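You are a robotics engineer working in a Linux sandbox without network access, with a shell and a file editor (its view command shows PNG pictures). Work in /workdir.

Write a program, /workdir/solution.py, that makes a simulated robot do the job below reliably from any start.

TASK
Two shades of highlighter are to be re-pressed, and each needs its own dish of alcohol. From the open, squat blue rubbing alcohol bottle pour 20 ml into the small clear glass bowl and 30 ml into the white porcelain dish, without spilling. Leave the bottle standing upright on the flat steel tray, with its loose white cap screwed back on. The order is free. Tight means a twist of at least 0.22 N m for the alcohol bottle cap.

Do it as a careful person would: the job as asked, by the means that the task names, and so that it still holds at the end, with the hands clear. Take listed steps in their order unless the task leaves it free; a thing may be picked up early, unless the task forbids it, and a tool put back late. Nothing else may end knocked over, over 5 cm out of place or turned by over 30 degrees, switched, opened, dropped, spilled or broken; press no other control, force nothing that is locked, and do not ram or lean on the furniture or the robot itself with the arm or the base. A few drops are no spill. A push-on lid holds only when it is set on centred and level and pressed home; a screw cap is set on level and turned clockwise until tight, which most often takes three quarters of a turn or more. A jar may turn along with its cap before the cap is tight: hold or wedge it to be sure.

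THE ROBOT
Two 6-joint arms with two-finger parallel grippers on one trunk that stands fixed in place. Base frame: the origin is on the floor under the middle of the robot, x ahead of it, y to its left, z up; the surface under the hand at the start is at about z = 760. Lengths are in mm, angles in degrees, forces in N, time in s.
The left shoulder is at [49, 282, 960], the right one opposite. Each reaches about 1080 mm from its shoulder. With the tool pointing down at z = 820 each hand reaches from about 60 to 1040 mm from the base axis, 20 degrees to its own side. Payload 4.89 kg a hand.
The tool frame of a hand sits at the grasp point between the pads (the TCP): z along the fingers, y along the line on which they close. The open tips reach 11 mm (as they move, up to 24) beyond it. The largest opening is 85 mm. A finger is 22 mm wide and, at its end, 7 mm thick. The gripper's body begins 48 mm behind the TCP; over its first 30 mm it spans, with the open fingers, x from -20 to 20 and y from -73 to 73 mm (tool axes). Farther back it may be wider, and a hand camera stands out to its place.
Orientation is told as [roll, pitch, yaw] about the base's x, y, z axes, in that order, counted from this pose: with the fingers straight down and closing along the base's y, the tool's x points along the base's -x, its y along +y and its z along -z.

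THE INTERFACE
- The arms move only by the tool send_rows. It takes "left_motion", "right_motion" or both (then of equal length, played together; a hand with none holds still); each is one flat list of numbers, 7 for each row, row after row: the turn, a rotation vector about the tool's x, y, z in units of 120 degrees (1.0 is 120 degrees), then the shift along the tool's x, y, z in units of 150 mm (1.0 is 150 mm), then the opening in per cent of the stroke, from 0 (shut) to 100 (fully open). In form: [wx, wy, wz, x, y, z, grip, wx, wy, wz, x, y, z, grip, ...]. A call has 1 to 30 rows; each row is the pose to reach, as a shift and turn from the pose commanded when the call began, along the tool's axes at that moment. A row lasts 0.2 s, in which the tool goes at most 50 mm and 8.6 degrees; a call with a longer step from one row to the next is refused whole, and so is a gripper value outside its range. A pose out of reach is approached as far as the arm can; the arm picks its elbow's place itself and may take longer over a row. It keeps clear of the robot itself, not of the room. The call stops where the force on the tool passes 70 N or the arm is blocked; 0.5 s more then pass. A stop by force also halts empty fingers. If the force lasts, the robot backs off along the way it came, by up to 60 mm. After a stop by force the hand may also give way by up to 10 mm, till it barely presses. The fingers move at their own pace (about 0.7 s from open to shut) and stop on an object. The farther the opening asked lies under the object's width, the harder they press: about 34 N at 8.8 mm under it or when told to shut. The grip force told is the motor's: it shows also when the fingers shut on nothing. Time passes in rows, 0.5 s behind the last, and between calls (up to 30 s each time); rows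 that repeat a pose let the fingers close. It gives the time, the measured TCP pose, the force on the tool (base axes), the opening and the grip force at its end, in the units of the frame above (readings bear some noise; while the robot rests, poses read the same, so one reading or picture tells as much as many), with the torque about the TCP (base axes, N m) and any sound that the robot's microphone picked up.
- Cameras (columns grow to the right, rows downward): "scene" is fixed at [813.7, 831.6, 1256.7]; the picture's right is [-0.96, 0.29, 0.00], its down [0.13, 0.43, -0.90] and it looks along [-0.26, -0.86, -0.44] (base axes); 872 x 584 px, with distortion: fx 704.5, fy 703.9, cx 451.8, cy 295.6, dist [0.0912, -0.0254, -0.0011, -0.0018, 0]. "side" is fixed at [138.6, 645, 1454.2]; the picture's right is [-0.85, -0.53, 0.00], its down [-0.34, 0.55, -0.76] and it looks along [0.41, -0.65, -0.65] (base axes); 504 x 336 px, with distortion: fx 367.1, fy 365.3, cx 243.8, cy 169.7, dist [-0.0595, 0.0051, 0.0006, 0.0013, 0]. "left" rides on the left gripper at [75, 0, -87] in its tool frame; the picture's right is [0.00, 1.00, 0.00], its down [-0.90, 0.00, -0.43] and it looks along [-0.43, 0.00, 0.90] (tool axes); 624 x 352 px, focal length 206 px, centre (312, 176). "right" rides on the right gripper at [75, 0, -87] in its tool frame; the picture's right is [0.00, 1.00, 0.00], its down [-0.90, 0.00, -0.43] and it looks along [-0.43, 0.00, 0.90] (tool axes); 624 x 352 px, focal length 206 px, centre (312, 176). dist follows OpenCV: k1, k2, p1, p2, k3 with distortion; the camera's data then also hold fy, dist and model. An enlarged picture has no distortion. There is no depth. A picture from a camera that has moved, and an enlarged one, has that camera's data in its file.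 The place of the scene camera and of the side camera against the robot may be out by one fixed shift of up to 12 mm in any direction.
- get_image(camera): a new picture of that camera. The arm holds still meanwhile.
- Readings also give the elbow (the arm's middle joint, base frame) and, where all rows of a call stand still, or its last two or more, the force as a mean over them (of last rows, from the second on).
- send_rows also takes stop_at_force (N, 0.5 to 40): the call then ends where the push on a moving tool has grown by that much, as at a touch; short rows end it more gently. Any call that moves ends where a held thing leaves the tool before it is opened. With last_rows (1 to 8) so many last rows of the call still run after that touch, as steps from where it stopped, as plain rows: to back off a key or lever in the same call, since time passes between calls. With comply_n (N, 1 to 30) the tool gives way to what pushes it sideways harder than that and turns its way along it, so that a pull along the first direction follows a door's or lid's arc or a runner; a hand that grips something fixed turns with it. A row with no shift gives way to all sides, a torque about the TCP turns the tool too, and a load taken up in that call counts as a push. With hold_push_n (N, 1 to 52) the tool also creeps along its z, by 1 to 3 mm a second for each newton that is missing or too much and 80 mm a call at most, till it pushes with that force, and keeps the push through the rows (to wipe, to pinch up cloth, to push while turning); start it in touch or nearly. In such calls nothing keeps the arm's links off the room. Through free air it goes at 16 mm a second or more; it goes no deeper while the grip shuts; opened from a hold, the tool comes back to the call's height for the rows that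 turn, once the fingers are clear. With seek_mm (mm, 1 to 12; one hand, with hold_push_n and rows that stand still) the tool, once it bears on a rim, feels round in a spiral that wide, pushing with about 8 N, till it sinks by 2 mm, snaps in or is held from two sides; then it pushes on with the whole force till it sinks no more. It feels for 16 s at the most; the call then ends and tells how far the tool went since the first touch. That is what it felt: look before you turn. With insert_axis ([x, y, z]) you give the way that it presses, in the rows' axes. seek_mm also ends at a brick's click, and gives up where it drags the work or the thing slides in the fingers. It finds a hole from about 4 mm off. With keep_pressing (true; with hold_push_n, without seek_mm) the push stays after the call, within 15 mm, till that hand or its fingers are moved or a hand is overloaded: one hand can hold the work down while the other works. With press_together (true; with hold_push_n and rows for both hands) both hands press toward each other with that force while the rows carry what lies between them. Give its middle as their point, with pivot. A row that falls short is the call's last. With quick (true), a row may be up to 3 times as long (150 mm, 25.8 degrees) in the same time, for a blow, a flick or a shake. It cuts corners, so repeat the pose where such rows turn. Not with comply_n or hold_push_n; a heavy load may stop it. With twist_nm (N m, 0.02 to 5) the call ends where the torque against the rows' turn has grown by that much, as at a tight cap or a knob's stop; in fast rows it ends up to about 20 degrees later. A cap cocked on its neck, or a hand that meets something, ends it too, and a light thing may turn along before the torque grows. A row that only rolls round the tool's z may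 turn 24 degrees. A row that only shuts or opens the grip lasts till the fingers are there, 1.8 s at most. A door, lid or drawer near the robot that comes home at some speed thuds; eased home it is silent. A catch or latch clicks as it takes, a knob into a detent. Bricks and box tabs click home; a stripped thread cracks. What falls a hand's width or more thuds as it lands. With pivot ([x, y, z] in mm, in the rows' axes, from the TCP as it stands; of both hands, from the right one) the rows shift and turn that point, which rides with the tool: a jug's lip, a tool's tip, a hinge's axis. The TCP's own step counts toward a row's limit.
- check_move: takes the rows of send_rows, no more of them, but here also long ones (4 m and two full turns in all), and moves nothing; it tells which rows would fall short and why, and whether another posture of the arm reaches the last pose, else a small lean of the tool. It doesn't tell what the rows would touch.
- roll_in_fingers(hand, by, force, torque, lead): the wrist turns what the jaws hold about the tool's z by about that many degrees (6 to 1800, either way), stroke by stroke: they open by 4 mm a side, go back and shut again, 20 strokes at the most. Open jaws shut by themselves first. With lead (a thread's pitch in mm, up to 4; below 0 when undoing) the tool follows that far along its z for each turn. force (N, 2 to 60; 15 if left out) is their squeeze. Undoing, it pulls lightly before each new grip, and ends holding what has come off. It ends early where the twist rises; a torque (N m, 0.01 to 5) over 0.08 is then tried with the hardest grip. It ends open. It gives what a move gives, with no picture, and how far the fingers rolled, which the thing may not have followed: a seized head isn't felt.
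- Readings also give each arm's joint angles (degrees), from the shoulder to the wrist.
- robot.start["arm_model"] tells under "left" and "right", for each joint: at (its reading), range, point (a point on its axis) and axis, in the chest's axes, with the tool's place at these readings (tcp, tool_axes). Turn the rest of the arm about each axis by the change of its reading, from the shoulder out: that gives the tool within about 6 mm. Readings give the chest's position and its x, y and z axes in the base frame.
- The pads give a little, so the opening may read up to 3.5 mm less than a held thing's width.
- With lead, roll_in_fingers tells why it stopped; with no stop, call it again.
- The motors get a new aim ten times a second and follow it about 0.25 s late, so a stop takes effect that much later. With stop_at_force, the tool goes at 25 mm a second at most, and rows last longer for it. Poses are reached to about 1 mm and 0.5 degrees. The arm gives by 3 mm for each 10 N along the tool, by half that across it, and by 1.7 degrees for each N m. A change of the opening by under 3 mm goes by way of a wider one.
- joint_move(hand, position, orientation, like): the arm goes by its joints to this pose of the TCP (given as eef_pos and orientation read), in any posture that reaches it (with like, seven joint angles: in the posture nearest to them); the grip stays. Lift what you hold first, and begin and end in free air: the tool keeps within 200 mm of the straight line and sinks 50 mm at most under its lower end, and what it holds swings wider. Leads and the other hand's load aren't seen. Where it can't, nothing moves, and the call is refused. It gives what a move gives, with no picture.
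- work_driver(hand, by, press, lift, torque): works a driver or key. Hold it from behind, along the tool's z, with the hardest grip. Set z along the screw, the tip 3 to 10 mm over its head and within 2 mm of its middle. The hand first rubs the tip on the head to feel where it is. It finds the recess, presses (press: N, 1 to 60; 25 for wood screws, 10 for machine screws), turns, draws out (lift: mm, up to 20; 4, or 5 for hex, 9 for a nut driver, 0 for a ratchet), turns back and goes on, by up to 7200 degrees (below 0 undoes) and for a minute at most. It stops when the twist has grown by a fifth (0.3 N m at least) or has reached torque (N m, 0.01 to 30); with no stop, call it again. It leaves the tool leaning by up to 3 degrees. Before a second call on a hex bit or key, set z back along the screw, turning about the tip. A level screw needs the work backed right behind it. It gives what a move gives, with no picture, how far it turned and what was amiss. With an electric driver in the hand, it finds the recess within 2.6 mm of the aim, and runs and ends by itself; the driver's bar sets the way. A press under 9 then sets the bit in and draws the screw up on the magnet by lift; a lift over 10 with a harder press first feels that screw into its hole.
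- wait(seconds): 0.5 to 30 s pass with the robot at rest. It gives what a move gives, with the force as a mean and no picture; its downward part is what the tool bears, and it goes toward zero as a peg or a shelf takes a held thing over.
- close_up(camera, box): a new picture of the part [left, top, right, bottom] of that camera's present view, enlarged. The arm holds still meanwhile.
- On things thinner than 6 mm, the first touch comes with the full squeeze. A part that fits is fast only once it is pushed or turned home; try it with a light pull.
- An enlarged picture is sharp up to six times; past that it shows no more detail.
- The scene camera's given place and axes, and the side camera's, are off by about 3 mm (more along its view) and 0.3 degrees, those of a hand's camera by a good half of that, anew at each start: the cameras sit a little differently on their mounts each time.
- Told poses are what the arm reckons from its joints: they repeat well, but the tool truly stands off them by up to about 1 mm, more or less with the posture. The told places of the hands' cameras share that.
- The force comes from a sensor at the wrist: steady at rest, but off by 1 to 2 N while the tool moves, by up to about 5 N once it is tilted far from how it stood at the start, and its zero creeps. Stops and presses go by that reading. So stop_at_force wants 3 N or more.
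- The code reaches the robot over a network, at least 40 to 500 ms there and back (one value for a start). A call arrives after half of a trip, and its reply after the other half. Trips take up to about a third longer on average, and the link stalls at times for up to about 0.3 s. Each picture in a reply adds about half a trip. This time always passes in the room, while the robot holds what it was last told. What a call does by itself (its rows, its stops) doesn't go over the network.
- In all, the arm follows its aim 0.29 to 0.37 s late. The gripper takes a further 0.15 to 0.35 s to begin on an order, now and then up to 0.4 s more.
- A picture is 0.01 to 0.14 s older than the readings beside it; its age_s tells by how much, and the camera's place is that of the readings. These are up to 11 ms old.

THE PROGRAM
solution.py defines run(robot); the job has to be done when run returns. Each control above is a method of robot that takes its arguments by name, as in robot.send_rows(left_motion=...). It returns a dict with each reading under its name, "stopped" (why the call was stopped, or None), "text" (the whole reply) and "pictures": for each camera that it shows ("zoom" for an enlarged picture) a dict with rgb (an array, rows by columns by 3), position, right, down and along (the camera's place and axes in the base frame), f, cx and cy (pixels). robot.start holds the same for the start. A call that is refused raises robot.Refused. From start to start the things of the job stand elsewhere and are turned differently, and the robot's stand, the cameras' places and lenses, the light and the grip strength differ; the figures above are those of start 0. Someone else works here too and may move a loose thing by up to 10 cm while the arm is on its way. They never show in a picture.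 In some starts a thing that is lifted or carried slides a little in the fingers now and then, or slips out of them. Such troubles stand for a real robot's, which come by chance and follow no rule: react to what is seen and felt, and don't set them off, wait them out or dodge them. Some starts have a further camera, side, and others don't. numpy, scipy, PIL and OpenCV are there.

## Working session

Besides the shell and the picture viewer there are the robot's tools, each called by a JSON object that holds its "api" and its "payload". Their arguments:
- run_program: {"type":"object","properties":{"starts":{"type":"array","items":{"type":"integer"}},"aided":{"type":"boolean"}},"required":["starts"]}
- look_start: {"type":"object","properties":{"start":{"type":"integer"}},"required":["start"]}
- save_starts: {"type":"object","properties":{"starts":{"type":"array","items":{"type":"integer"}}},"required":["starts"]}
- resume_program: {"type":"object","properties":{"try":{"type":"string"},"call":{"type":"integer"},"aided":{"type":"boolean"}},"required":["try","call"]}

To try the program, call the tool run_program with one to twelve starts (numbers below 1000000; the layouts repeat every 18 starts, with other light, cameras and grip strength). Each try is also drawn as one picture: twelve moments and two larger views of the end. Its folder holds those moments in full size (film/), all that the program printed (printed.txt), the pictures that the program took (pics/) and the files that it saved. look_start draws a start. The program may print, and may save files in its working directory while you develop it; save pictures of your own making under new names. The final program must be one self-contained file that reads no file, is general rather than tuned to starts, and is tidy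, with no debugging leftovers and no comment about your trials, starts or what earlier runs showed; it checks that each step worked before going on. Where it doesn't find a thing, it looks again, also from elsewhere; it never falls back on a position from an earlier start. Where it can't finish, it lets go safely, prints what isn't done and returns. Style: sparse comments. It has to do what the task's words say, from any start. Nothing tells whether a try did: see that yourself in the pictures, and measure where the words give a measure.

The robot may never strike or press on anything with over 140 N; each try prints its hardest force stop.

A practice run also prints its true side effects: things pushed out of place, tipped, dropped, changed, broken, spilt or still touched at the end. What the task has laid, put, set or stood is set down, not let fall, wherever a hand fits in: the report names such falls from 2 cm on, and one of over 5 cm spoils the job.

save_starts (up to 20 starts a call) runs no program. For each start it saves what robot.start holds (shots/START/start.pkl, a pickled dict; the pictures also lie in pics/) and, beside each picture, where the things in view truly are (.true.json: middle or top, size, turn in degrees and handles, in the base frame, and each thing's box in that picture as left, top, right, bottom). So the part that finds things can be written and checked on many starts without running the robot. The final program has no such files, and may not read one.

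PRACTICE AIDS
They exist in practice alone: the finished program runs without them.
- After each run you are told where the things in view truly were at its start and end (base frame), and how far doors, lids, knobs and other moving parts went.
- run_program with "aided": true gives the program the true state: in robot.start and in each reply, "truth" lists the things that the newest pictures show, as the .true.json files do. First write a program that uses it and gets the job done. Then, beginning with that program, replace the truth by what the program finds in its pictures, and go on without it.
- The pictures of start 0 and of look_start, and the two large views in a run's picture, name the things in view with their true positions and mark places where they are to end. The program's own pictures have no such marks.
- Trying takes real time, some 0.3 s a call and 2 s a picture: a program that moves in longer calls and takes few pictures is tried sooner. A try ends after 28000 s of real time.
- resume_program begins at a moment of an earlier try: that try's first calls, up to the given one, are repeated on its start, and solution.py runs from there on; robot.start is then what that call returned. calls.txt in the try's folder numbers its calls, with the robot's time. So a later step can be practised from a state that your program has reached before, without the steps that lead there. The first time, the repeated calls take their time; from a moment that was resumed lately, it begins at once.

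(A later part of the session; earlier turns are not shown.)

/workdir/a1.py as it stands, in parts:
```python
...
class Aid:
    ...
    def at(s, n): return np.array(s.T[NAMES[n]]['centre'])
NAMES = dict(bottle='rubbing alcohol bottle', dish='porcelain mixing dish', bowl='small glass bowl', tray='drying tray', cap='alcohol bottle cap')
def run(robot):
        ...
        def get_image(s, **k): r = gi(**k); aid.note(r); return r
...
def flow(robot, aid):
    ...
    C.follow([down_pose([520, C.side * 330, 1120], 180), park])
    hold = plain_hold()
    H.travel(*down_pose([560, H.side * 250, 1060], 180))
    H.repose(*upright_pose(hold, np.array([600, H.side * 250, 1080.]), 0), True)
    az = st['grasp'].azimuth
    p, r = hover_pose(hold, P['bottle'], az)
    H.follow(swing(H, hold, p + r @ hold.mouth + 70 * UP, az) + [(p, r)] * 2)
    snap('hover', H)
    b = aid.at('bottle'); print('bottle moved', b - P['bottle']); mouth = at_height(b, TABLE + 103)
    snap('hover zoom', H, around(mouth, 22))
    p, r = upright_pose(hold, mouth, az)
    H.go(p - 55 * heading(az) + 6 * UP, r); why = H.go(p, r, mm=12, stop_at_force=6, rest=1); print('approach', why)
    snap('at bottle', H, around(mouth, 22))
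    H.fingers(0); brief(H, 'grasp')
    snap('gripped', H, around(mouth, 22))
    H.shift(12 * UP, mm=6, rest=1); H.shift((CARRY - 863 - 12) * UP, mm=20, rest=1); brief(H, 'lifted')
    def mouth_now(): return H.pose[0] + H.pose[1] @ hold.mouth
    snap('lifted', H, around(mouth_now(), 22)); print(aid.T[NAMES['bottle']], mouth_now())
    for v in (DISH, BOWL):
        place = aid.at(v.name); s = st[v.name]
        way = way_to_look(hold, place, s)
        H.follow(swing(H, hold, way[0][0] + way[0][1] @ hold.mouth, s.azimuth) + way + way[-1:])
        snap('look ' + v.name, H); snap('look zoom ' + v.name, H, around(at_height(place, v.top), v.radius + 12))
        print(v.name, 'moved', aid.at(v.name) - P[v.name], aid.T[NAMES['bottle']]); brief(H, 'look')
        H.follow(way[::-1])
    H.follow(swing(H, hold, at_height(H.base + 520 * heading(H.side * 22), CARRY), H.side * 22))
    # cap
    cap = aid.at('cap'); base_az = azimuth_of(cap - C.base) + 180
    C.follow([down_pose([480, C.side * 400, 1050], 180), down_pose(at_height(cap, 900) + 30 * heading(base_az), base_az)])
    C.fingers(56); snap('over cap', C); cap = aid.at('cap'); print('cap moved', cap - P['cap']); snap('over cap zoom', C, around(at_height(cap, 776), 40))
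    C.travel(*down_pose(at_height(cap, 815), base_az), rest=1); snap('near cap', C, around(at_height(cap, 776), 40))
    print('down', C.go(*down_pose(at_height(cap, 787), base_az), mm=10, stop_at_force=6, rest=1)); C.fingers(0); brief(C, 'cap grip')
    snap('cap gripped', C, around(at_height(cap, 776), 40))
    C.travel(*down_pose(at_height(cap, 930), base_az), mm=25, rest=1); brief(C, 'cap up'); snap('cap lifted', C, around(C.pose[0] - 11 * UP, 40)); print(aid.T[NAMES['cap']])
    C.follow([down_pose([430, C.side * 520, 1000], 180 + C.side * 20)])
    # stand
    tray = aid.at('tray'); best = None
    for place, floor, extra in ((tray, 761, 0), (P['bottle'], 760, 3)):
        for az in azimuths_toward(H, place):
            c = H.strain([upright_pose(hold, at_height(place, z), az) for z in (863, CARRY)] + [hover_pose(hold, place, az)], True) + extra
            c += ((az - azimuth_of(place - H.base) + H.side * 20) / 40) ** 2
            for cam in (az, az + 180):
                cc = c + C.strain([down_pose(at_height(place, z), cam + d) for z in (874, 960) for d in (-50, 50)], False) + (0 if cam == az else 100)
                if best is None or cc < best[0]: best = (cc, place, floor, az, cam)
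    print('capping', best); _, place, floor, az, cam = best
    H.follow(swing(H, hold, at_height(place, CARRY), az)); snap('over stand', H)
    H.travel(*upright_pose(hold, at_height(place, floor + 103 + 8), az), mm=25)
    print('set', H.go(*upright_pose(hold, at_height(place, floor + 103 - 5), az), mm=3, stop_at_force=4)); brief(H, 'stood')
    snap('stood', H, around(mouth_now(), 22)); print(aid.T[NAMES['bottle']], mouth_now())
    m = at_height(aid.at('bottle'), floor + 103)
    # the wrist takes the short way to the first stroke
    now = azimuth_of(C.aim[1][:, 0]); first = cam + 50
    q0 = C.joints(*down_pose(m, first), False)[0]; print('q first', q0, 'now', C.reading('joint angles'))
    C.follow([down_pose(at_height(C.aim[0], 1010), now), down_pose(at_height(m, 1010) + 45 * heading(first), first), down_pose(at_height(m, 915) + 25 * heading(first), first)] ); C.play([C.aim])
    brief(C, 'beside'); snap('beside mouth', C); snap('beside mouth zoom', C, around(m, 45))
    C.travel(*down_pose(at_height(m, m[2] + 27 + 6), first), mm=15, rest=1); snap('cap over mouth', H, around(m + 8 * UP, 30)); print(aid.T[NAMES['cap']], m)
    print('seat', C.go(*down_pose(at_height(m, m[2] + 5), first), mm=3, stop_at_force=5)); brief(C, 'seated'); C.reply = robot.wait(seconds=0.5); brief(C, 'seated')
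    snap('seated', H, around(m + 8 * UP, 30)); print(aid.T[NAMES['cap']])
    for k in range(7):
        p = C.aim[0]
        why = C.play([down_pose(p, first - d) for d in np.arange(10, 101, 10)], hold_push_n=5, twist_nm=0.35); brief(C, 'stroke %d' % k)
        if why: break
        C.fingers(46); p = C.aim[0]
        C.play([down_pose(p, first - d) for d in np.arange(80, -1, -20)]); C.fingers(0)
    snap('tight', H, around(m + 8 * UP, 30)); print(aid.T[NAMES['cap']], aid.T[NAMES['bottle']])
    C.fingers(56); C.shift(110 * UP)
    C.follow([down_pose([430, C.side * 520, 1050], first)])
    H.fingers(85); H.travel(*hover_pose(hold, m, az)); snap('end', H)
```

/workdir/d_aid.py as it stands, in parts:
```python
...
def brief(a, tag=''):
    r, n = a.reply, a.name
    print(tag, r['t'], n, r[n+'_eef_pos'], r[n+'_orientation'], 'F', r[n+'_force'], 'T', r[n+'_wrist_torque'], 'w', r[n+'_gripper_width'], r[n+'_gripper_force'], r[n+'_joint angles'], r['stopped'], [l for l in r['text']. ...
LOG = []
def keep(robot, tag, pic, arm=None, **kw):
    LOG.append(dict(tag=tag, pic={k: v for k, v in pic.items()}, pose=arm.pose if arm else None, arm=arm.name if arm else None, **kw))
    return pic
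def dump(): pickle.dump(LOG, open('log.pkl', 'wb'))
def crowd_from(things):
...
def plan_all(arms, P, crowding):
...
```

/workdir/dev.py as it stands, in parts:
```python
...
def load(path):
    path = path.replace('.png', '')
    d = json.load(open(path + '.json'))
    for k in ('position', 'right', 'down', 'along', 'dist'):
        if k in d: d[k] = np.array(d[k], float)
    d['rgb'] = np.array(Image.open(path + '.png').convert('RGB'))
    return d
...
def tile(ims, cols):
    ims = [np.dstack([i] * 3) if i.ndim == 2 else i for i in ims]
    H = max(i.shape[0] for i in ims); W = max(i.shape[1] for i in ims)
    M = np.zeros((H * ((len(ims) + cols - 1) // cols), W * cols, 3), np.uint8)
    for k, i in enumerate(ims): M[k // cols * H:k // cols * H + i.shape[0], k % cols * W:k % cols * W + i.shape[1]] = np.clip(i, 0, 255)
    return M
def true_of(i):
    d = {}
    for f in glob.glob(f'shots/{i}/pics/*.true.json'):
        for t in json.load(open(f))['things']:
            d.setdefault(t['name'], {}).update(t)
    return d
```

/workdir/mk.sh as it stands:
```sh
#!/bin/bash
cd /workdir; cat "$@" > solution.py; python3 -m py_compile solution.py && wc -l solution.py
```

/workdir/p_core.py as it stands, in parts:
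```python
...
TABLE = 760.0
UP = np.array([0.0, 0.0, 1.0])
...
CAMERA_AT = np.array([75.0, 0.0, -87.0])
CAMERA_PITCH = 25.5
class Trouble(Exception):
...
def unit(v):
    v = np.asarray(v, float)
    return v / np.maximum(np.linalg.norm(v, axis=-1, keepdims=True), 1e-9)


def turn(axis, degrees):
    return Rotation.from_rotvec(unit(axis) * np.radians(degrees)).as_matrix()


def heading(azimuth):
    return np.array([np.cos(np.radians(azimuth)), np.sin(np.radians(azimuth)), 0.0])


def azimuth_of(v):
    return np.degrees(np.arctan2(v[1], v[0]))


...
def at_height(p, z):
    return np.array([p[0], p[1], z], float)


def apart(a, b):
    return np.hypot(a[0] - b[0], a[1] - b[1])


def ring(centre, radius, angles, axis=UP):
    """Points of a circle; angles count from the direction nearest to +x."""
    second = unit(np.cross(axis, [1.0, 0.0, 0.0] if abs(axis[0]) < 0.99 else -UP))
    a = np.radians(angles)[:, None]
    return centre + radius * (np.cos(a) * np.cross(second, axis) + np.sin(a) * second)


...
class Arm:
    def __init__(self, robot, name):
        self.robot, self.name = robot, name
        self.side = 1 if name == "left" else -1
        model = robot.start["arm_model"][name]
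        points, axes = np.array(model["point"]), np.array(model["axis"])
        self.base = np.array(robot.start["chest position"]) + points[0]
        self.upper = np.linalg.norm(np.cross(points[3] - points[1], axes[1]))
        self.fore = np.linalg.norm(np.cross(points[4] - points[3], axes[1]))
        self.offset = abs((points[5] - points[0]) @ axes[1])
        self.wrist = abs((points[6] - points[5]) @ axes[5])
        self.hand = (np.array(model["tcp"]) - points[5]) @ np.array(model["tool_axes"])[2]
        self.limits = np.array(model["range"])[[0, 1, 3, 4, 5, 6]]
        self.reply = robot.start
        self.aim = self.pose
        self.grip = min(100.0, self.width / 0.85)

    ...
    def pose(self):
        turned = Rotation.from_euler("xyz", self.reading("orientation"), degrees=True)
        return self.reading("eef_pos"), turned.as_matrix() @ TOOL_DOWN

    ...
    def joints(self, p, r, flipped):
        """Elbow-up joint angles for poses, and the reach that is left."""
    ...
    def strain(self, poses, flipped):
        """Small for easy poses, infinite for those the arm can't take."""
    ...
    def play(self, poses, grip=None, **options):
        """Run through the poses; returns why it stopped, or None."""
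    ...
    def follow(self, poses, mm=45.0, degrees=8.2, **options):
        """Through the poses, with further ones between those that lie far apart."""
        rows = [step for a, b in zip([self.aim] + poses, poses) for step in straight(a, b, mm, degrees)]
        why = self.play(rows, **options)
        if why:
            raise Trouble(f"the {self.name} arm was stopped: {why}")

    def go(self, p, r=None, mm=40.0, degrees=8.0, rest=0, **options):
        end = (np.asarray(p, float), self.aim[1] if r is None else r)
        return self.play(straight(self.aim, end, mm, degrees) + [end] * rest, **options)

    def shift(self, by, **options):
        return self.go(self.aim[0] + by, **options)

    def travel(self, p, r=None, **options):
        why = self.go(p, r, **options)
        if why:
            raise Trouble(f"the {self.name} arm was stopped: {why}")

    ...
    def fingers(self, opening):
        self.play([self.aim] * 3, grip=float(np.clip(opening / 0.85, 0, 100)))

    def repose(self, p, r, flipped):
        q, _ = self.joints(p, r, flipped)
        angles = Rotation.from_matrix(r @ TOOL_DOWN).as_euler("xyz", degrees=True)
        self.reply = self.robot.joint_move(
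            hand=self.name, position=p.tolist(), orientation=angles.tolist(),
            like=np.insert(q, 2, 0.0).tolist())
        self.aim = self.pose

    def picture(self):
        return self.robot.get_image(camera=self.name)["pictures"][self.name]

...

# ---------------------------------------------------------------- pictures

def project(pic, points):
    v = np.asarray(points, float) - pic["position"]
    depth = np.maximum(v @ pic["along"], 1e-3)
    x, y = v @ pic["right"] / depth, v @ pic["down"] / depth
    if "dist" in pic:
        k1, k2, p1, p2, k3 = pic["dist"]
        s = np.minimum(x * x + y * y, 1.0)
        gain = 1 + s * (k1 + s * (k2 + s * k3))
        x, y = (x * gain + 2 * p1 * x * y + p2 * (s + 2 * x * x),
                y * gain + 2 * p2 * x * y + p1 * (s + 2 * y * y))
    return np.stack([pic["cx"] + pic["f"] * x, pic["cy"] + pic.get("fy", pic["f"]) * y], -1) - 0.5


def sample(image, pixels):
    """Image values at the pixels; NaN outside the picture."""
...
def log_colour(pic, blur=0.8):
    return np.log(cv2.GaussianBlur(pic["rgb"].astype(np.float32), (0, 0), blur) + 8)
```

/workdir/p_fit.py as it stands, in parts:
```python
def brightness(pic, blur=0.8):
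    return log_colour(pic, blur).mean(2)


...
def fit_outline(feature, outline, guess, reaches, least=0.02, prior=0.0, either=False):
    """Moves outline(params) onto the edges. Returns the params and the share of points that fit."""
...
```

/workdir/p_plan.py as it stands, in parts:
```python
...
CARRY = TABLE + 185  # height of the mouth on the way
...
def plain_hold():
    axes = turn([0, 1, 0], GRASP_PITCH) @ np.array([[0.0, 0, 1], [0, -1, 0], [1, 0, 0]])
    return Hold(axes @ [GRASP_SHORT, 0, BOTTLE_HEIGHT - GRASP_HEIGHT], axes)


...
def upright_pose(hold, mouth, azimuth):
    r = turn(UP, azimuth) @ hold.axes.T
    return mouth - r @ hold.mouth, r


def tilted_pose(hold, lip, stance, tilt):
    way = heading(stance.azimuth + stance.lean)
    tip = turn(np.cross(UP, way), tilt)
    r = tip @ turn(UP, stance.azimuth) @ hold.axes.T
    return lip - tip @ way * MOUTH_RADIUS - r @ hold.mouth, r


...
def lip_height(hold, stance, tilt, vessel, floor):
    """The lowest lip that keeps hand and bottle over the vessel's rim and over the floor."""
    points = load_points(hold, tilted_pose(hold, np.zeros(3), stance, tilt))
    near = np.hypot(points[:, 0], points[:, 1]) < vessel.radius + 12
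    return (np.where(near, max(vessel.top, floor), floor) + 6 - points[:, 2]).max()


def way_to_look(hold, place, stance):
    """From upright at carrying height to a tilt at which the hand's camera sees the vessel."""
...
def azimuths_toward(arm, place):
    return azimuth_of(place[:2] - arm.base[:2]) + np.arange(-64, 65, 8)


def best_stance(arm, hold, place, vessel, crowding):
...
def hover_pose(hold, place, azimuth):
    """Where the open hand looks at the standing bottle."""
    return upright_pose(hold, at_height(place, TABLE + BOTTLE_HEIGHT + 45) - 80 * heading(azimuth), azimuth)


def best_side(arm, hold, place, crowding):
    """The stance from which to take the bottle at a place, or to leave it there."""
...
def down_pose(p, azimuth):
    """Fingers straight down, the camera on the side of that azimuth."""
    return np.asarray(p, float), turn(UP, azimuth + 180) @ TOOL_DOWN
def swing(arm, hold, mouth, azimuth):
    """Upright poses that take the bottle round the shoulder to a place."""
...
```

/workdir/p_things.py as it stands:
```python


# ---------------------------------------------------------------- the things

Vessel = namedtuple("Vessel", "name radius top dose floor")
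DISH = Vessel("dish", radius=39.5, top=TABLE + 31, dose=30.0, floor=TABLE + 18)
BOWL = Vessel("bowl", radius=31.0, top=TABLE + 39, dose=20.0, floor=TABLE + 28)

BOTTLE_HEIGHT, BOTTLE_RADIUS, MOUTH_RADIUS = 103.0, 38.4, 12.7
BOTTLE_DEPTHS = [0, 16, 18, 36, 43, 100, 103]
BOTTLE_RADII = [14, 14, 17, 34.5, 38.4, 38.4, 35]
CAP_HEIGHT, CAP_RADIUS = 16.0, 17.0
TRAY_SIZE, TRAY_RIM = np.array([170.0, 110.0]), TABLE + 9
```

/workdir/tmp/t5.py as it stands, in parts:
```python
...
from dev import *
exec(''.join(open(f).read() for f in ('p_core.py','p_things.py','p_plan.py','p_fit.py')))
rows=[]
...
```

```bash
cd /workdir && python3 - <<'EOF'
s=open('p_core.py').read()
s=s.replace('''        self.reply = robot.start
''','''        self.lens_at = CAMERA_AT
        self.reply = robot.start
''')
old=s[s.index('    def picture(self):'):s.index('# ---------------------------------------------------------------- pictures')]
new='''    def placed(self, pic):
        p, r = self.pose
        return dict(pic, position=p + r @ self.lens_at)

    def picture(self):
        return self.placed(self.robot.get_image(camera=self.name)["pictures"][self.name])

    def close_up(self, centre, radius):
        """An enlarged picture that holds a level circle."""
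        view = self.robot.start["pictures"][self.name]
        size = np.array(view["rgb"].shape[1::-1])
        seen = project(self.placed(aimed(view, self.pose[1])), ring(centre, radius, np.arange(0, 360, 20)))
        low, high = np.clip(seen.min(0), 0, size), np.clip(seen.max(0), 0, size)
        half = size / 2 * np.clip(((high - low) / size).max(), 1 / 6, 1)
        middle = np.clip((low + high) / 2, half, size - half)
        box = [int(round(v)) for v in (*(middle - half), *(middle + half))]
        return self.placed(self.robot.close_up(camera=self.name, box=box)["pictures"]["zoom"])


'''
s=s.replace(old,new)
s=s.replace('''def project(pic, points):''','''def aimed(pic, tool_axes):
    lens = tool_axes @ turn([0, 1, 0], -CAMERA_PITCH)
    return dict(pic, right=lens[:, 1], down=-lens[:, 0], along=lens[:, 2])


def project(pic, points):''')
open('p_core.py','w').write(s)
EOF
cat > p_see.py <<'EOF'
def paleness(pic):
    """High on white, lower on the brown table, in shadow and on coloured things."""
    colour = log_colour(pic)
    return colour[..., 1] - 2.5 * np.abs(colour[..., 0] - colour[..., 1] + 0.02)


def redness(pic, blur=1.0):
    colour = log_colour(pic, blur)
    return colour[..., 0] - colour[..., 1]


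def lens_place(pic):
    """The hand camera's place in the tool frame, from the outline of the open fingertips."""
    def outline(place):
        view = dict(aimed(pic, np.eye(3)), position=place)
        pixels, normals = [], []
        for mirror in ([1, 1, 1], [1, -1, 1]):
            inside = project(view, np.multiply(mirror, [0, 47, -8]))
            for ends in FINGER_EDGES * mirror:
                edge = project(view, np.linspace(*ends, 12))
                normal = unit(edge[-1] - edge[0])[::-1] * [1, -1]
                pixels.append(edge)
                normals.append(np.tile(normal * np.sign(normal @ (edge[0] - inside)), (12, 1)))
        return np.concatenate(pixels), np.concatenate(normals)

    darkness = -np.sqrt(cv2.GaussianBlur(pic["rgb"].astype(np.float32), (0, 0), 0.6).mean(2)) / 8
    place, share = fit_outline(darkness, outline, CAMERA_AT, (7, 3, 2))
    return place if share > 0.7 else CAMERA_AT


class Area:
    """A grid on the table, on which pictures are laid as if seen from above."""

    def __init__(self, low, high, cell):
        self.low, self.cell = np.array(low[:2], float), cell
        self.x, self.y = np.meshgrid(*[np.arange(low[i], high[i], cell) for i in (0, 1)], indexing="ij")

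    @classmethod
    def around(cls, place, reach, cell=1.5):
        return cls(place[:2] - reach, place[:2] + reach, cell)

    def view(self, pic, image, z):
        return sample(image, project(pic, np.stack([self.x, self.y, np.full_like(self.x, z)], -1)))

    def offsets(self, reach):
        steps = np.arange(-int(reach / self.cell), int(reach / self.cell) + 1) * self.cell
        return np.meshgrid(steps, steps, indexing="ij")

    def sectors(self, inner, outer, count):
        x, y = self.offsets(outer)
        which = (np.arctan2(y, x) / (2 * np.pi) * count).round() % count
        return [(np.hypot(x, y) >= inner) & (np.hypot(x, y) <= outer) & (which == k) for k in range(count)]

    def best(self, scores, z):
        """The place on which the better half of the views agree, and its score."""
        ranked = np.sort(np.nan_to_num(scores), 0)
        score = ranked[len(ranked) // 2:].mean(0)
        at = np.unravel_index(score.argmax(), score.shape)
        return np.array([self.x[at], self.y[at], z]), score[at]


def mean_over(image, mask):
    """The mean under the mask at each cell; NaN where little of it is seen."""
    kernel = (mask / mask.sum()).astype(np.float32)
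    total, seen = [cv2.filter2D(part.astype(np.float32), -1, kernel, borderType=cv2.BORDER_CONSTANT)
                   for part in (np.nan_to_num(image), np.isfinite(image))]
    return np.where(seen > 0.6, total / np.maximum(seen, 0.6), np.nan)


def weak_third(parts):
    return np.sort(np.nan_to_num(parts), 0)[1:len(parts) // 3 + 1].mean(0)


def spot_bottle(pics, area):
    scores = []
    for pic in pics:
        colour = log_colour(pic)
        teal = (np.clip((colour[..., 1] - colour[..., 0] - 0.09) / 0.07, 0, 1)
                * np.clip((0.13 - np.abs(colour[..., 1] - colour[..., 2])) / 0.05, 0, 1))
        shoulder = area.view(pic, teal, TABLE + 70)
        scores.append(weak_third([mean_over(shoulder, s) for s in area.sectors(8, 30, 9)])
                      - weak_third([mean_over(shoulder, s) for s in area.sectors(42, 52, 9)]))
    return area.best(scores, TABLE + BOTTLE_HEIGHT)


def spot_white_disc(pics, area, radius, z):
    scores = []
    for pic in pics:
        pale = area.view(pic, paleness(pic), z)
        bands = zip(area.sectors(radius - 7, radius - 1, 12), area.sectors(radius + 2, radius + 8, 12))
        scores.append(weak_third([mean_over(pale, a) - mean_over(pale, b) for a, b in bands]))
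    return area.best(scores, z)


def spot_glass_rim(pics, area, radius, z):
    scores = []
    for pic in pics:
        dx, dy = np.gradient(area.view(pic, brightness(pic, 0.6), z), area.cell)
        power = dx * dx + dy * dy + 0.012 ** 2
        twice = (dx * dx - dy * dy) / power, 2 * dx * dy / power
        parts = []
        for k, sector in enumerate(area.sectors(radius - 5, radius + 1, 18)):
            angle = np.radians(40 * k)
            parts.append(mean_over(twice[0] * np.cos(angle) + twice[1] * np.sin(angle), sector))
        scores.append(np.sort(np.nan_to_num(parts), 0)[1:14].mean(0))
    return area.best(scores, z)


def off_table(pics, area, z):
    """From 0 on the bare brown top to 1 on other things, by most of the views."""
    views = [np.clip((0.15 - area.view(pic, redness(pic), z)) / 0.09, 0, 1) for pic in pics]
    return np.ma.median(np.ma.masked_invalid(views), 0).filled(np.nan)


def spot_tray(pics, area):
    covered = off_table(pics, area, TRAY_RIM - 3)
    x, y = area.offsets(115)
    best = (-1, None, None)
    for yaw in range(0, 180, 5):
        u, v = np.tensordot(turn(UP, -yaw)[:2, :2], [x, y], 1)
        beyond = np.maximum(np.abs(u) - TRAY_SIZE[0] / 2, np.abs(v) - TRAY_SIZE[1] / 2)
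        which = np.floor(np.arctan2(v / TRAY_SIZE[1], u / TRAY_SIZE[0]) / np.pi * 4) % 8
        parts = [mean_over(covered, (which == k) & (np.abs(beyond + 7) < 5))
                 - mean_over(covered, (which == k) & (np.abs(beyond - 7) < 5)) for k in range(8)]
        score = np.nan_to_num(parts).mean(0) * np.nan_to_num(mean_over(covered, beyond < -4)) ** 2
        place, value = area.best([score], TRAY_RIM)
        if value > best[0]:
            best = (value, place, yaw)
    return best[1], best[2], best[0]
EOF
cat >> p_things.py <<'EOF'
FINGER_EDGES = np.array([[(9.3, 43.5, 10), (9.3, 48, 10)], [(6, 42.6, 10.9), (-6, 42.6, 10.9)],
                         [(-10.6, 42.6, 3), (-10.6, 42.6, -21)]])
EOF
python3 - <<'EOF'
s=open('/workdir/p_things.py').read().replace('\n\n\nFINGER','\nFINGER')
open('/workdir/p_things.py','w').write(s.rstrip()+'\n\n\n')
s=open('/workdir/p_plan.py').read(); open('/workdir/p_plan.py','w').write(s.rstrip()+'\n\n\n')
s=open('/workdir/p_fit.py').read(); open('/workdir/p_fit.py','w').write('# ---------------------------------------------------------------- seeing\n\n'+s.strip()+'\n\n\n')
s=open('/workdir/p_see.py').read(); open('/workdir/p_see.py','w').write(s.rstrip()+'\n\n\n')
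EOF
cat > lib.py <<'EOF'
from dev import *
import time, types, warnings
warnings.filterwarnings('ignore')
exec(''.join(open('/workdir/'+f).read() for f in ('p_core.py','p_things.py','p_plan.py','p_fit.py','p_see.py')))
def start_of(i): return pickle.load(open(f'/workdir/shots/{i}/start.pkl','rb'))
def places_of(i):
    T=true_of(i); g=lambda n: np.array(T[n].get('centre',T[n].get('top')))
    P=dict(bottle=g('rubbing alcohol bottle'),dish=g('porcelain mixing dish'),bowl=g('small glass bowl'),tray=g('drying tray')); P['cap']=P['bowl']-[385,219,13]; P['yaw']=T['drying tray']['yaw']
    return P
EOF
cat > tmp/t6.py <<'EOF'
import sys; sys.path.insert(0,'.')
from lib import *
for i in range(18):
    s=start_of(i); P=places_of(i); pics=[]
    for h in ('left','right'):
        a=Arm(types.SimpleNamespace(start=s),h); a.lens_at=lens_place(s['pictures'][h]); pics.append(a.placed(s['pictures'][h]))
    t=time.time(); A=Area((280,-600),(1080,600),2.0); out=[]
    for k,f in (('bottle',lambda: spot_bottle(pics,Area((280,-600),(1080,600),3.0))),('dish',lambda: spot_white_disc(pics,A,39.5,791)),('cap',lambda: spot_white_disc(pics,A,17,776)),('bowl',lambda: spot_glass_rim(pics,A,31,798))):
        p,sc=f(); out.append(f'{k} {(p-P[k])[:2]} {sc:.2f}')
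    p,yaw,sc=spot_tray(pics,Area((240,-600),(1080,600),4.0)); out.append(f'tray {(p-P["tray"])[:2]} {(yaw-P["yaw"]+90)%180-90} {sc:.2f}')
    print(i,' | '.join(out),'%.1fs'%(time.time()-t))
EOF
python3 tmp/t6.py
```

```text
0 bottle [ 2. 30.] 0.90 | dish [0. 2.] 0.84 | cap [ 0. -2.] 1.23 | bowl [ -29. -747.] 0.79 | tray [1. 1.] 1.0 0.95 6.3s
1 bottle [-3. 20.] 0.69 | dish [0. 2.] 0.94 | cap [ 0. -1.] 1.24 | bowl [-231. -468.] 0.49 | tray [2. 3.] 1.0 0.79 6.4s
2 bottle [ 5. 34.] 0.98 | dish [-1.  0.] 1.00 | cap [ 0. -2.] 1.23 | bowl [-343. -423.] 0.45 | tray [-1.  0.] -2.0 0.95 6.3s
3 bottle [-24. -19.] 0.97 | dish [-1.  3.] 0.96 | cap [-2.  2.] 1.22 | bowl [-391. -341.] 0.45 | tray [2. 4.] -2.0 0.85 6.4s
4 bottle [-4. -8.] 0.83 | dish [0. 1.] 0.94 | cap [ 0. -1.] 1.19 | bowl [-409. -370.] 0.45 | tray [0. 2.] 1.0 0.85 6.5s
5 bottle [ 412. -323.] 0.34 | dish [481. -55.] 0.11 | cap [0. 0.] 1.26 | bowl [199. 341.] 0.46 | tray [-1.  1.] -1.0 0.66 6.5s
6 bottle [  2. -21.] 0.87 | dish [-1.  3.] 0.92 | cap [0. 0.] 1.23 | bowl [-473. -239.] 0.47 | tray [-1.  1.] 3.0 0.90 6.3s
7 bottle [-7. -2.] 0.91 | dish [-2.  1.] 1.00 | cap [0. 2.] 1.29 | bowl [-365. -333.] 0.49 | tray [1. 2.] 2.0 0.86 6.3s
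8 bottle [-2. -6.] 0.85 | dish [-2.  1.] 0.89 | cap [ 0. -3.] 1.20 | bowl [-279. -446.] 0.47 | tray [ 0. -3.] -2.0 0.90 6.3s
9 bottle [-3. 30.] 0.93 | dish [0. 1.] 0.99 | cap [0. 0.] 1.16 | bowl [-355. -533.] 0.47 | tray [288. -84.] -78.0 0.53 6.3s
10 bottle [-2. 10.] 0.98 | dish [1. 1.] 0.72 | cap [0. 0.] 0.97 | bowl [   7. -383.] 0.42 | tray [3. 0.] 1.0 0.51 6.4s
11 bottle [ 2. 33.] 1.00 | dish [ 1. -1.] 0.97 | cap [ 2. -2.] 1.24 | bowl [-221. -463.] 0.49 | tray [ 2. -2.] 2.0 0.81 6.3s
12 bottle [-5.  1.] 0.87 | dish [-2.  1.] 0.94 | cap [-2.  0.] 1.27 | bowl [-305. -485.] 0.44 | tray [0. 2.] -2.0 0.95 6.4s
13 bottle [-1.  0.] 0.87 | dish [0. 1.] 0.89 | cap [-2. -1.] 1.17 | bowl [   3. -358.] 0.58 | tray [1. 1.] -2.0 0.62 6.4s
14 bottle [-18. -16.] 0.79 | dish [2. 4.] 0.86 | cap [2. 3.] 1.11 | bowl [-379. -304.] 0.46 | tray [3. 2.] 3.0 0.90 6.4s
15 bottle [-22.  27.] 1.00 | dish [0. 1.] 0.89 | cap [ 0. -2.] 1.12 | bowl [   9. -369.] 0.45 | tray [2. 1.] 2.0 0.88 6.4s
16 bottle [-14.  40.] 0.98 | dish [-3.  1.] 1.01 | cap [0. 0.] 1.26 | bowl [-227. -455.] 0.46 | tray [-2.  1.] 0.0 0.89 6.7s
17 bottle [  7. -18.] 0.79 | dish [-1.  1.] 0.98 | cap [2. 0.] 1.23 | bowl [223. 275.] 0.55 | tray [2. 1.] 1.0 0.97 6.8s
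```

```bash
cd /workdir && python3 - <<'EOF'
s=open('p_plan.py').read().rstrip()
s+='''


def glide(arm, p, azimuth):
    """A straight way for the downward hand, turning as its wrist allows."""
    q = [arm.joints(*pose, False)[0] for pose in (arm.aim, down_pose(p, azimuth))]
    turned = arm.side * ((q[1] - q[0]) @ [-1, 0, 0, 0, 0, 1])
    n = int(np.ceil(max(np.linalg.norm(p - arm.aim[0]) / 40, abs(turned) / 8, 1)))
    return [down_pose(p + (arm.aim[0] - p) * s, azimuth - turned * s) for s in np.linspace(1, 0, n + 1)[1:]]


def pouring_pose(hold, place, stance, vessel, tilt):
    height = lip_height(hold, stance, tilt, vessel, vessel.floor)
    return tilted_pose(hold, at_height(place, height), stance, tilt)


'''
open('p_plan.py','w').write(s)
EOF
cat > a3.py <<'EOF'
class Aid:
    def __init__(s, robot): s.robot = robot; s.T = {}; s.note(robot.start)
    def note(s, r):
        for t in r.get('truth', []):
            if 'centre' in t: s.T[t['name']] = dict(t, t=r['t'])
    def at(s, n): return np.array(s.T[NAMES[n]]['centre'])
    def tell(s, n): t = s.T[NAMES[n]]; return f"{n} {t['centre']} yaw {t['yaw']} tilt {t['tilt']} @{t['t']}"
NAMES = dict(bottle='rubbing alcohol bottle', dish='porcelain mixing dish', bowl='small glass bowl', tray='drying tray', cap='alcohol bottle cap')
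def run(robot):
    aid = Aid(robot)
    gi, cu = robot.get_image, robot.close_up
    class R:
        def __getattr__(s, k): return getattr(robot, k)
        def get_image(s, **k): r = gi(**k); aid.note(r); return r
        def close_up(s, **k): r = cu(**k); aid.note(r); return r
    try: flow(R(), aid)
    except Exception as e:
        import traceback; print(traceback.format_exc()[-500:])
    finally:
        dump(); open('notes.txt', 'w').write('\n'.join(NOTES))
NOTES = []
def say(*a): NOTES.append(' '.join(str(x) for x in a))
def brief(a, tag=''):
    r, n = a.reply, a.name
    say(tag, r['t'], n, r[n+'_eef_pos'], r[n+'_orientation'], 'F', r[n+'_force'], 'T', r[n+'_wrist_torque'], 'w', r[n+'_gripper_width'], r[n+'_gripper_force'], [l for l in r['text'].split('\n') if not l.startswith(('left_','right_','chest','t:')) and 'allow' not in l])
def flow(robot, aid):
    def snap(tag, arm, centre=None, radius=None):
        pic = arm.picture() if centre is None else arm.close_up(centre, radius)
        return keep(robot, tag, pic, arm, truth={k: dict(aid.T[v]) for k, v in NAMES.items() if v in aid.T}, lens=arm.lens_at)
    arms = [Arm(robot, 'left'), Arm(robot, 'right')]
    for a in arms: a.lens_at = lens_place(robot.start['pictures'][a.name])
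    for x, y, z in ((480, 200, 1080), (740, 150, 1020)):
        for a in arms: a.travel(*down_pose([x, a.side * y, z], 180), mm=48)
        for a in arms: snap('survey', a)
    P = {k: aid.at(k) for k in NAMES}
    crowding = crowd_from([(P['dish'], 40, 791), (P['cap'], 17, 776), (P['cap'] + [290, -225, 0], 22, 818)])
    cost, H, C, st = min(plan_all(arms, P, crowding), key=lambda t: t[0])
    say('holder', H.name, {k: (int(s.azimuth), s.lean) for k, s in st.items()})
    C.follow([down_pose([520, C.side * 330, 1120], 180), down_pose([300, C.side * 700, 1150], 180 + C.side * 50)])
    hold = plain_hold()
    H.travel(*down_pose([560, H.side * 250, 1060], 180))
    H.repose(*upright_pose(hold, np.array([600, H.side * 250, 1080.]), 0), True)
    az = st['grasp'].azimuth
    p, r = hover_pose(hold, P['bottle'], az)
    H.follow(swing(H, hold, p + r @ hold.mouth + 70 * UP, az) + [(p, r)] * 2)
    snap('hover', H)
    b = aid.at('bottle'); say('bottle moved', b - P['bottle']); mouth = at_height(b, TABLE + 103)
    if apart(b, P['bottle']) > 10:
        print('bottle moved', b - P['bottle']); az = best_side(H, hold, b, crowding).azimuth
        H.shift(60 * UP); p, r = hover_pose(hold, b, az); H.follow([(p + 60 * UP, r), (p, r), (p, r)]); snap('hover', H); P['bottle'] = b
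    snap('hover zoom', H, mouth, 25)
    p, r = upright_pose(hold, mouth, az)
    H.go(p - 55 * heading(az) + 6 * UP, r); why = H.go(p, r, mm=12, stop_at_force=6, rest=1); say('approach', why)
    snap('at bottle', H, mouth, 25); say(aid.tell('bottle'))
    H.fingers(0); brief(H, 'grasp')
    tried = [(H.width, az)]
    for k in range(3):
        if H.width < 74.5: break
        off = 15 - np.degrees(np.arccos(min(H.width / 76.7, 1)))
        az2 = az + off if k == 0 else tried[0][1] - (15 - np.degrees(np.arccos(min(tried[0][0] / 76.7, 1)))) if k == 1 else az + off
        H.fingers(85); snap('regrasp', H, mouth, 25); mouth = at_height(aid.at('bottle'), 863); az = az2
        H.travel(*upright_pose(hold, mouth, az), degrees=5); H.fingers(0); brief(H, 'regrasp %.1f' % az); say(aid.tell('bottle'))
    snap('gripped', H, mouth, 25); say(aid.tell('bottle'))
    H.shift(12 * UP, mm=6, rest=1); why = H.shift((CARRY - 863 - 12) * UP, mm=20, rest=1); brief(H, 'lifted')
    def mouth_now(): return H.pose[0] + H.pose[1] @ hold.mouth
    snap('lifted', H, mouth_now(), 25); say(aid.tell('bottle'), mouth_now())
    if H.width < 70: raise Trouble('lost')
    for v, ready, tops in ((DISH, 73, (88, 90)), (BOWL, 76, (92, 94))):
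        place = aid.at(v.name); s = st[v.name]
        way = way_to_look(hold, place, s)
        H.follow(swing(H, hold, way[0][0] + way[0][1] @ hold.mouth, s.azimuth) + way + way[-1:])
        snap('look ' + v.name, H); say(aid.tell(v.name), aid.tell('bottle')); brief(H, 'look')
        if apart(aid.at(v.name), place) > 10:
            print(v.name, 'moved', aid.at(v.name) - place); H.follow(way[::-1]); place = aid.at(v.name); s = best_stance(H, hold, place, v, crowding)
            way = way_to_look(hold, place, s)
            H.follow(swing(H, hold, way[0][0] + way[0][1] @ hold.mouth, s.azimuth) + way + way[-1:])
        snap('look zoom ' + v.name, H, at_height(place, v.top), v.radius + 15)
        H.follow([pouring_pose(hold, place, s, v, ready)] * 2, mm=15, degrees=4); brief(H, 'ready')
        snap('mouth', H, mouth_now(), 25); snap('empty ' + v.name, H, at_height(place, v.top), v.radius + 6)
        for top in tops:
            tilts = list(np.linspace(ready, top, 8)[1:]) + [top] * 10 + list(np.linspace(top, ready, 4)[1:]) + [ready] * 8
            H.follow([pouring_pose(hold, place, s, v, t) for t in tilts]); brief(H, 'poured')
            snap('pool ' + v.name, H, at_height(place, v.top), v.radius + 6); LOG[-1].update(tilts=tilts, stance=tuple(s)); say(aid.tell('bottle'))
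        snap('mouth', H, mouth_now(), 25)
        H.follow(way[-1:] * 2, mm=15, degrees=4); snap('after ' + v.name, H, at_height(place, v.top), 90)
        H.follow(way[::-1])
    H.follow(swing(H, hold, at_height(H.base + 520 * heading(H.side * 22), CARRY), H.side * 22)); brief(H, 'waiting')
    snap('waiting', H); snap('mouth', H, mouth_now(), 25)
    cap = aid.at('cap'); base_az = azimuth_of(cap - C.base) + 180 - 45
    C.follow(glide(C, np.array([480, C.side * 400, 1050.]), 180)); C.follow(glide(C, at_height(cap, 900) + 30 * heading(base_az), base_az), grip=66)
    snap('over cap', C); say(aid.tell('cap'))
    if apart(aid.at('cap'), cap) > 10:
        print('cap moved', aid.at('cap') - cap); cap = aid.at('cap'); C.follow(glide(C, at_height(cap, 900) + 30 * heading(base_az), base_az))
    snap('over cap zoom', C, at_height(cap, 776), 40)
    C.travel(*down_pose(at_height(cap, 815), base_az))
    say('down', C.go(*down_pose(at_height(cap, 787), base_az), mm=10, stop_at_force=6, rest=1)); C.fingers(0); brief(C, 'cap grip')
    C.fingers(50); base_az += 90; C.play([down_pose(C.aim[0], base_az - d) for d in (67.5, 45, 22.5, 0)]); C.fingers(0); brief(C, 'cap grip 2')
    snap('cap gripped', C, at_height(cap, 776), 30); say(aid.tell('cap'))
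    C.travel(*down_pose(at_height(cap, 930), base_az), mm=25, rest=1); brief(C, 'cap up'); snap('cap lifted', C, C.pose[0] - 11 * UP, 30); say(aid.tell('cap'))
    C.follow(glide(C, np.array([430, C.side * 520, 960.]), 180 + C.side * 20))
    tray = aid.at('tray'); best = None
    for place, floor, extra in ((tray, 761, 0), (P['bottle'], 760, 3)):
        for az in azimuths_toward(H, place):
            c = H.strain([upright_pose(hold, at_height(place, z), az) for z in (863, CARRY)] + [hover_pose(hold, place, az)], True) + extra
            c += ((az - azimuth_of(place - H.base) + H.side * 15) / 40) ** 2
            for cam in (az, az + 180):
                cc = c + C.strain([down_pose(at_height(place, z), cam + d) for z in (874, 960) for d in range(-50, 51, 10)], False)
                if best is None or cc < best[0]: best = (cc, place, floor, az, cam)
    say('capping', best); _, place, floor, az, cam = best
    H.follow(swing(H, hold, at_height(place, CARRY), az)); snap('over stand', H); say(aid.tell('tray'))
    H.travel(*upright_pose(hold, at_height(place, floor + 103 + 8), az), mm=25)
    H.go(*upright_pose(hold, at_height(place, floor + 103 - 5), az), mm=3, stop_at_force=4); brief(H, 'stood')
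    snap('stood', H, mouth_now(), 25); say(aid.tell('bottle'), mouth_now())
    m = at_height(aid.at('bottle'), floor + 103); first = cam + 50
    C.follow(glide(C, at_height(m, 960) + 30 * heading(first) * (1 if cam == az else 0), first)); C.follow([down_pose(at_height(m, 915) + 30 * heading(first) * (1 if cam == az else 0), first)] * 2)
    brief(C, 'beside'); snap('beside mouth', C); snap('beside mouth zoom', C, m, 45)
    C.travel(*down_pose(at_height(m, m[2] + 27 + 6), first), mm=15, rest=1); snap('cap over mouth', H, m + 8 * UP, 30); say(aid.tell('cap'), m)
    C.go(*down_pose(at_height(m, m[2] + 5), first), mm=3, stop_at_force=5); brief(C, 'seated')
    snap('seated', H, m + 8 * UP, 30); say(aid.tell('cap'))
    for k in range(7):
        p = C.aim[0]
        why = C.play([down_pose(p, first - d) for d in np.arange(10, 101, 10)], hold_push_n=5, twist_nm=0.35); brief(C, 'stroke %d' % k)
        if why: break
        C.fingers(46); p = C.aim[0]
        C.play([down_pose(p, first - d) for d in np.arange(80, -1, -20)]); C.fingers(0); brief(C, 'again')
    snap('tight', H, m + 8 * UP, 30); say(aid.tell('cap'), aid.tell('bottle'))
    C.fingers(56); C.shift(110 * UP)
    C.follow(glide(C, np.array([430, C.side * 520, 1050.]), 180))
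    if floor == 760:
        az = st['tray'].azimuth; m = at_height(tray, 864)
        H.shift(82 * UP, mm=20); H.follow(swing(H, hold, at_height(tray, CARRY), az))
        H.travel(*upright_pose(hold, m + 8 * UP, az), mm=25); H.go(*upright_pose(hold, m - 5 * UP, az), mm=3, stop_at_force=4); brief(H, 'on tray')
    H.fingers(85); H.shift(-60 * heading(az) + 5 * UP, mm=15); H.travel(*hover_pose(hold, m, az)); snap('end', H)
EOF
./mk.sh p_core.py p_things.py p_plan.py p_fit.py p_see.py d_aid.py a3.py
```

```text
774 solution.py
```

{"api": "run_program", "payload": {"starts": [1,7,14], "aided": true}}

```text
start 1: the program ran to its end; ended at 3 s after 3 calls; force stops 0; side effects: none; picture: runs/011_start1/film.png
truly, at the start (base frame, mm): rubbing alcohol bottle middle [538.0, 73.0, 811.0], turned -76.0 degrees; small glass bowl middle [945.0, 150.0, 781.0], turned -90.0 degrees; porcelain mixing dish middle [648.0, -382.0, 775.0], turned -71.0 degrees; drying tray top [498.0, 381.0, 761.0], turned -91.0 degrees; alcohol bottle cap middle [560.0, -70.0, 768.0], turned -90.0 degrees; drying tray middle [498.0, 381.0, 764.0], turned -91.0 degrees
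truly, at the end (base frame, mm): rubbing alcohol bottle middle [538.0, 73.0, 811.0], turned -76.0 degrees; small glass bowl middle [945.0, 150.0, 781.0], turned -90.0 degrees; porcelain mixing dish middle [648.0, -382.0, 775.0], turned -71.0 degrees; drying tray top [498.0, 381.0, 761.0], turned -91.0 degrees; alcohol bottle cap middle [560.0, -70.0, 768.0], turned -90.0 degrees; drying tray middle [498.0, 381.0, 764.0], turned -91.0 degrees
py", line 202, in picture
    return self.placed(self.robot.get_image(camera=self.name)["pictures"][self.name])
                       ~~~~~~~~~~~~~~~~~~~~^^^^^^^^^^^^^^^^^^
  File "solution.py", line 655, in get_image
    def get_image(s, **k): r = gi(**k); aid.note(r); return r
                                        ~~~~~~~~^^^
  File "solution.py", line 646, in note
    if 'centre' in t: s.T[t['name']] = dict(t, t=r['t'])
                                                 ~^^^^^
KeyError: 't'

start 7: the program ran to its end; ended at 3 s after 3 calls; force stops 0; side effects: none; picture: runs/011_start7/film.png
truly, at the start (base frame, mm): rubbing alcohol bottle middle [536.0, 125.0, 811.0], turned -52.0 degrees; small glass bowl middle [845.0, 99.0, 781.0], turned -90.0 degrees; porcelain mixing dish middle [490.0, -247.0, 775.0], turned 126.0 degrees; drying tray top [415.0, 410.0, 761.0], turned -22.0 degrees; alcohol bottle cap middle [460.0, -120.0, 768.0], turned -90.0 degrees; sticky note middle [716.0, -16.0, 773.0], its own corners [[678.0, 19.0, 774.0], [681.0, -54.0, 772.0], [754.0, -51.0, 772.0], [751.0, 23.0, 774.0]], 100% lying open; paper towel middle [723.0, -205.0, 761.0], its own corners [[702.0, -127.0, 764.0], [647.0, -233.0, 760.0], [745.0, -283.0, 760.0], [799.0, -177.0, 761.0]], 100%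 lying open; palette lid middle [741.0, -8.0, 770.0], turned to 180.0 degrees (shut 0.0, open 180.0); peach highlighter pan middle [692.0, 54.0, 771.0], turned -87.0 degrees; sticky note middle [768.0, -13.0, 773.0], its own corners [[729.0, 21.0, 774.0], [733.0, -52.0, 772.0], [807.0, -47.0, 772.0], [802.0, 26.0, 775.0]], 100% lying open; copper highlighter pan middle [723.0, 56.0, 771.0], turned -87.0 degrees; highlighter palette middle [738.0, 57.0, 770.0], turned -87.0 degrees; bronze highlighter pan middle [753.0, 58.0, 771.0], turned -87.0 degrees; drying tray middle [415.0, 410.0, 764.0], turned -22.0 degrees; champagne highlighter pan middle [783.0, 59.0, 771.0], turned -87.0 degrees; ribbed hand towel middle [748.0, 100.0, 763.0], its own corners [[605.0, 273.0, 763.0], [615.0, -76.0, 763.0], [874.0, -88.0, 763.0], [870.0, 283.0, 763.0]], 100% lying open
truly, at the end (base frame, mm): rubbing alcohol bottle middle [536.0, 125.0, 811.0], turned -52.0 degrees; small glass bowl middle [845.0, 99.0, 781.0], turned -90.0 degrees; porcelain mixing dish middle [490.0, -247.0, 775.0], turned 126.0 degrees; drying tray top [415.0, 410.0, 761.0], turned -22.0 degrees; alcohol bottle cap middle [460.0, -120.0, 768.0], turned -90.0 degrees; drying tray middle [415.0, 410.0, 764.0], turned -22.0 degrees; lipstick cap middle [735.0, 185.0, 775.0], turned 86.0 degrees; paper towel middle [723.0, -205.0, 761.0], its own corners [[702.0, -127.0, 764.0], [647.0, -233.0, 760.0], [745.0, -283.0, 760.0], [799.0, -177.0, 761.0]], 100% lying open; silicone applicator brush middle [742.0, 219.0, 769.0], turned 0.0 degrees; peach highlighter pan middle [692.0, 54.0, 771.0], turned -87.0 degrees; makeup spatula middle [736.0, 235.0, 767.0], turned -1.0 degrees; copper highlighter pan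 middle [723.0, 56.0, 771.0], turned -87.0 degrees; lipstick middle [769.0, 182.0, 775.0], turned 86.0 degrees; pan tamper middle [750.0, -345.0, 789.0], turned -75.0 degrees; ribbed hand towel middle [748.0, 100.0, 763.0], its own corners [[605.0, 273.0, 763.0], [615.0, -76.0, 763.0], [874.0, -88.0, 763.0], [870.0, 283.0, 763.0]], 100% lying open; highlighter palette middle [738.0, 57.0, 770.0], turned -87.0 degrees
truly, parts that move: palette lid turns from 0 (shut) to 180 (open) degrees: 180 at the start, 180 to 180 on the way, 180 at the end
py", line 202, in picture
    return self.placed(self.robot.get_image(camera=self.name)["pictures"][self.name])
                       ~~~~~~~~~~~~~~~~~~~~^^^^^^^^^^^^^^^^^^
  File "solution.py", line 655, in get_image
    def get_image(s, **k): r = gi(**k); aid.note(r); return r
                                        ~~~~~~~~^^^
  File "solution.py", line 646, in note
    if 'centre' in t: s.T[t['name']] = dict(t, t=r['t'])
                                                 ~^^^^^
KeyError: 't'

start 14: the program ran to its end; ended at 3 s after 3 calls; force stops 0; side effects: none; picture: runs/011_start14/film.png
truly, at the start (base frame, mm): rubbing alcohol bottle middle [667.0, -140.0, 811.0], turned -158.0 degrees; small glass bowl middle [995.0, 0.0, 781.0], turned -90.0 degrees; porcelain mixing dish middle [636.0, -302.0, 775.0], turned -13.0 degrees; drying tray top [629.0, 58.0, 761.0], turned 142.0 degrees; drying tray middle [629.0, 58.0, 764.0], turned 142.0 degrees; alcohol bottle cap middle [610.0, -220.0, 768.0], turned -90.0 degrees; peach highlighter pan middle [842.0, -45.0, 771.0], turned -87.0 degrees; lipstick cap middle [885.0, 85.0, 775.0], turned 86.0 degrees
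truly, at the end (base frame, mm): rubbing alcohol bottle middle [667.0, -140.0, 811.0], turned -158.0 degrees; small glass bowl middle [995.0, 0.0, 781.0], turned -90.0 degrees; porcelain mixing dish middle [636.0, -302.0, 775.0], turned -13.0 degrees; drying tray top [629.0, 58.0, 761.0], turned 142.0 degrees; alcohol bottle cap middle [610.0, -220.0, 768.0], turned -90.0 degrees; drying tray middle [629.0, 58.0, 764.0], turned 142.0 degrees
py", line 202, in picture
    return self.placed(self.robot.get_image(camera=self.name)["pictures"][self.name])
                       ~~~~~~~~~~~~~~~~~~~~^^^^^^^^^^^^^^^^^^
  File "solution.py", line 655, in get_image
    def get_image(s, **k): r = gi(**k); aid.note(r); return r
                                        ~~~~~~~~^^^
  File "solution.py", line 646, in note
    if 'centre' in t: s.T[t['name']] = dict(t, t=r['t'])
                                                 ~^^^^^
KeyError: 't'
```

```bash
cd /workdir; ls -d runs/01*; for d in runs/01[1-3]*; do echo $d; ls -l --time-style=full-iso $d/pics/000_left.png $d/film.png | cut -c30-; done
```

```text
runs/010_start0
runs/011_start1
runs/011_start14
runs/011_start7
runs/011_start1
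75 1970-01-01 00:00:00.000000000 +0000 runs/011_start1/film.png
85 1970-01-01 00:00:00.000000000 +0000 runs/011_start1/pics/000_left.png
runs/011_start14
57 1970-01-01 00:00:00.000000000 +0000 runs/011_start14/film.png
52 1970-01-01 00:00:00.000000000 +0000 runs/011_start14/pics/000_left.png
runs/011_start7
52 1970-01-01 00:00:00.000000000 +0000 runs/011_start7/film.png
22 1970-01-01 00:00:00.000000000 +0000 runs/011_start7/pics/000_left.png
```

```bash
cd /workdir && sed -i "s/dict(t, t=r\['t'\])/dict(t, t=len(LOG))/" a3.py && ./mk.sh p_core.py p_things.py p_plan.py p_fit.py p_see.py d_aid.py a3.py
```

```text
774 solution.py
```

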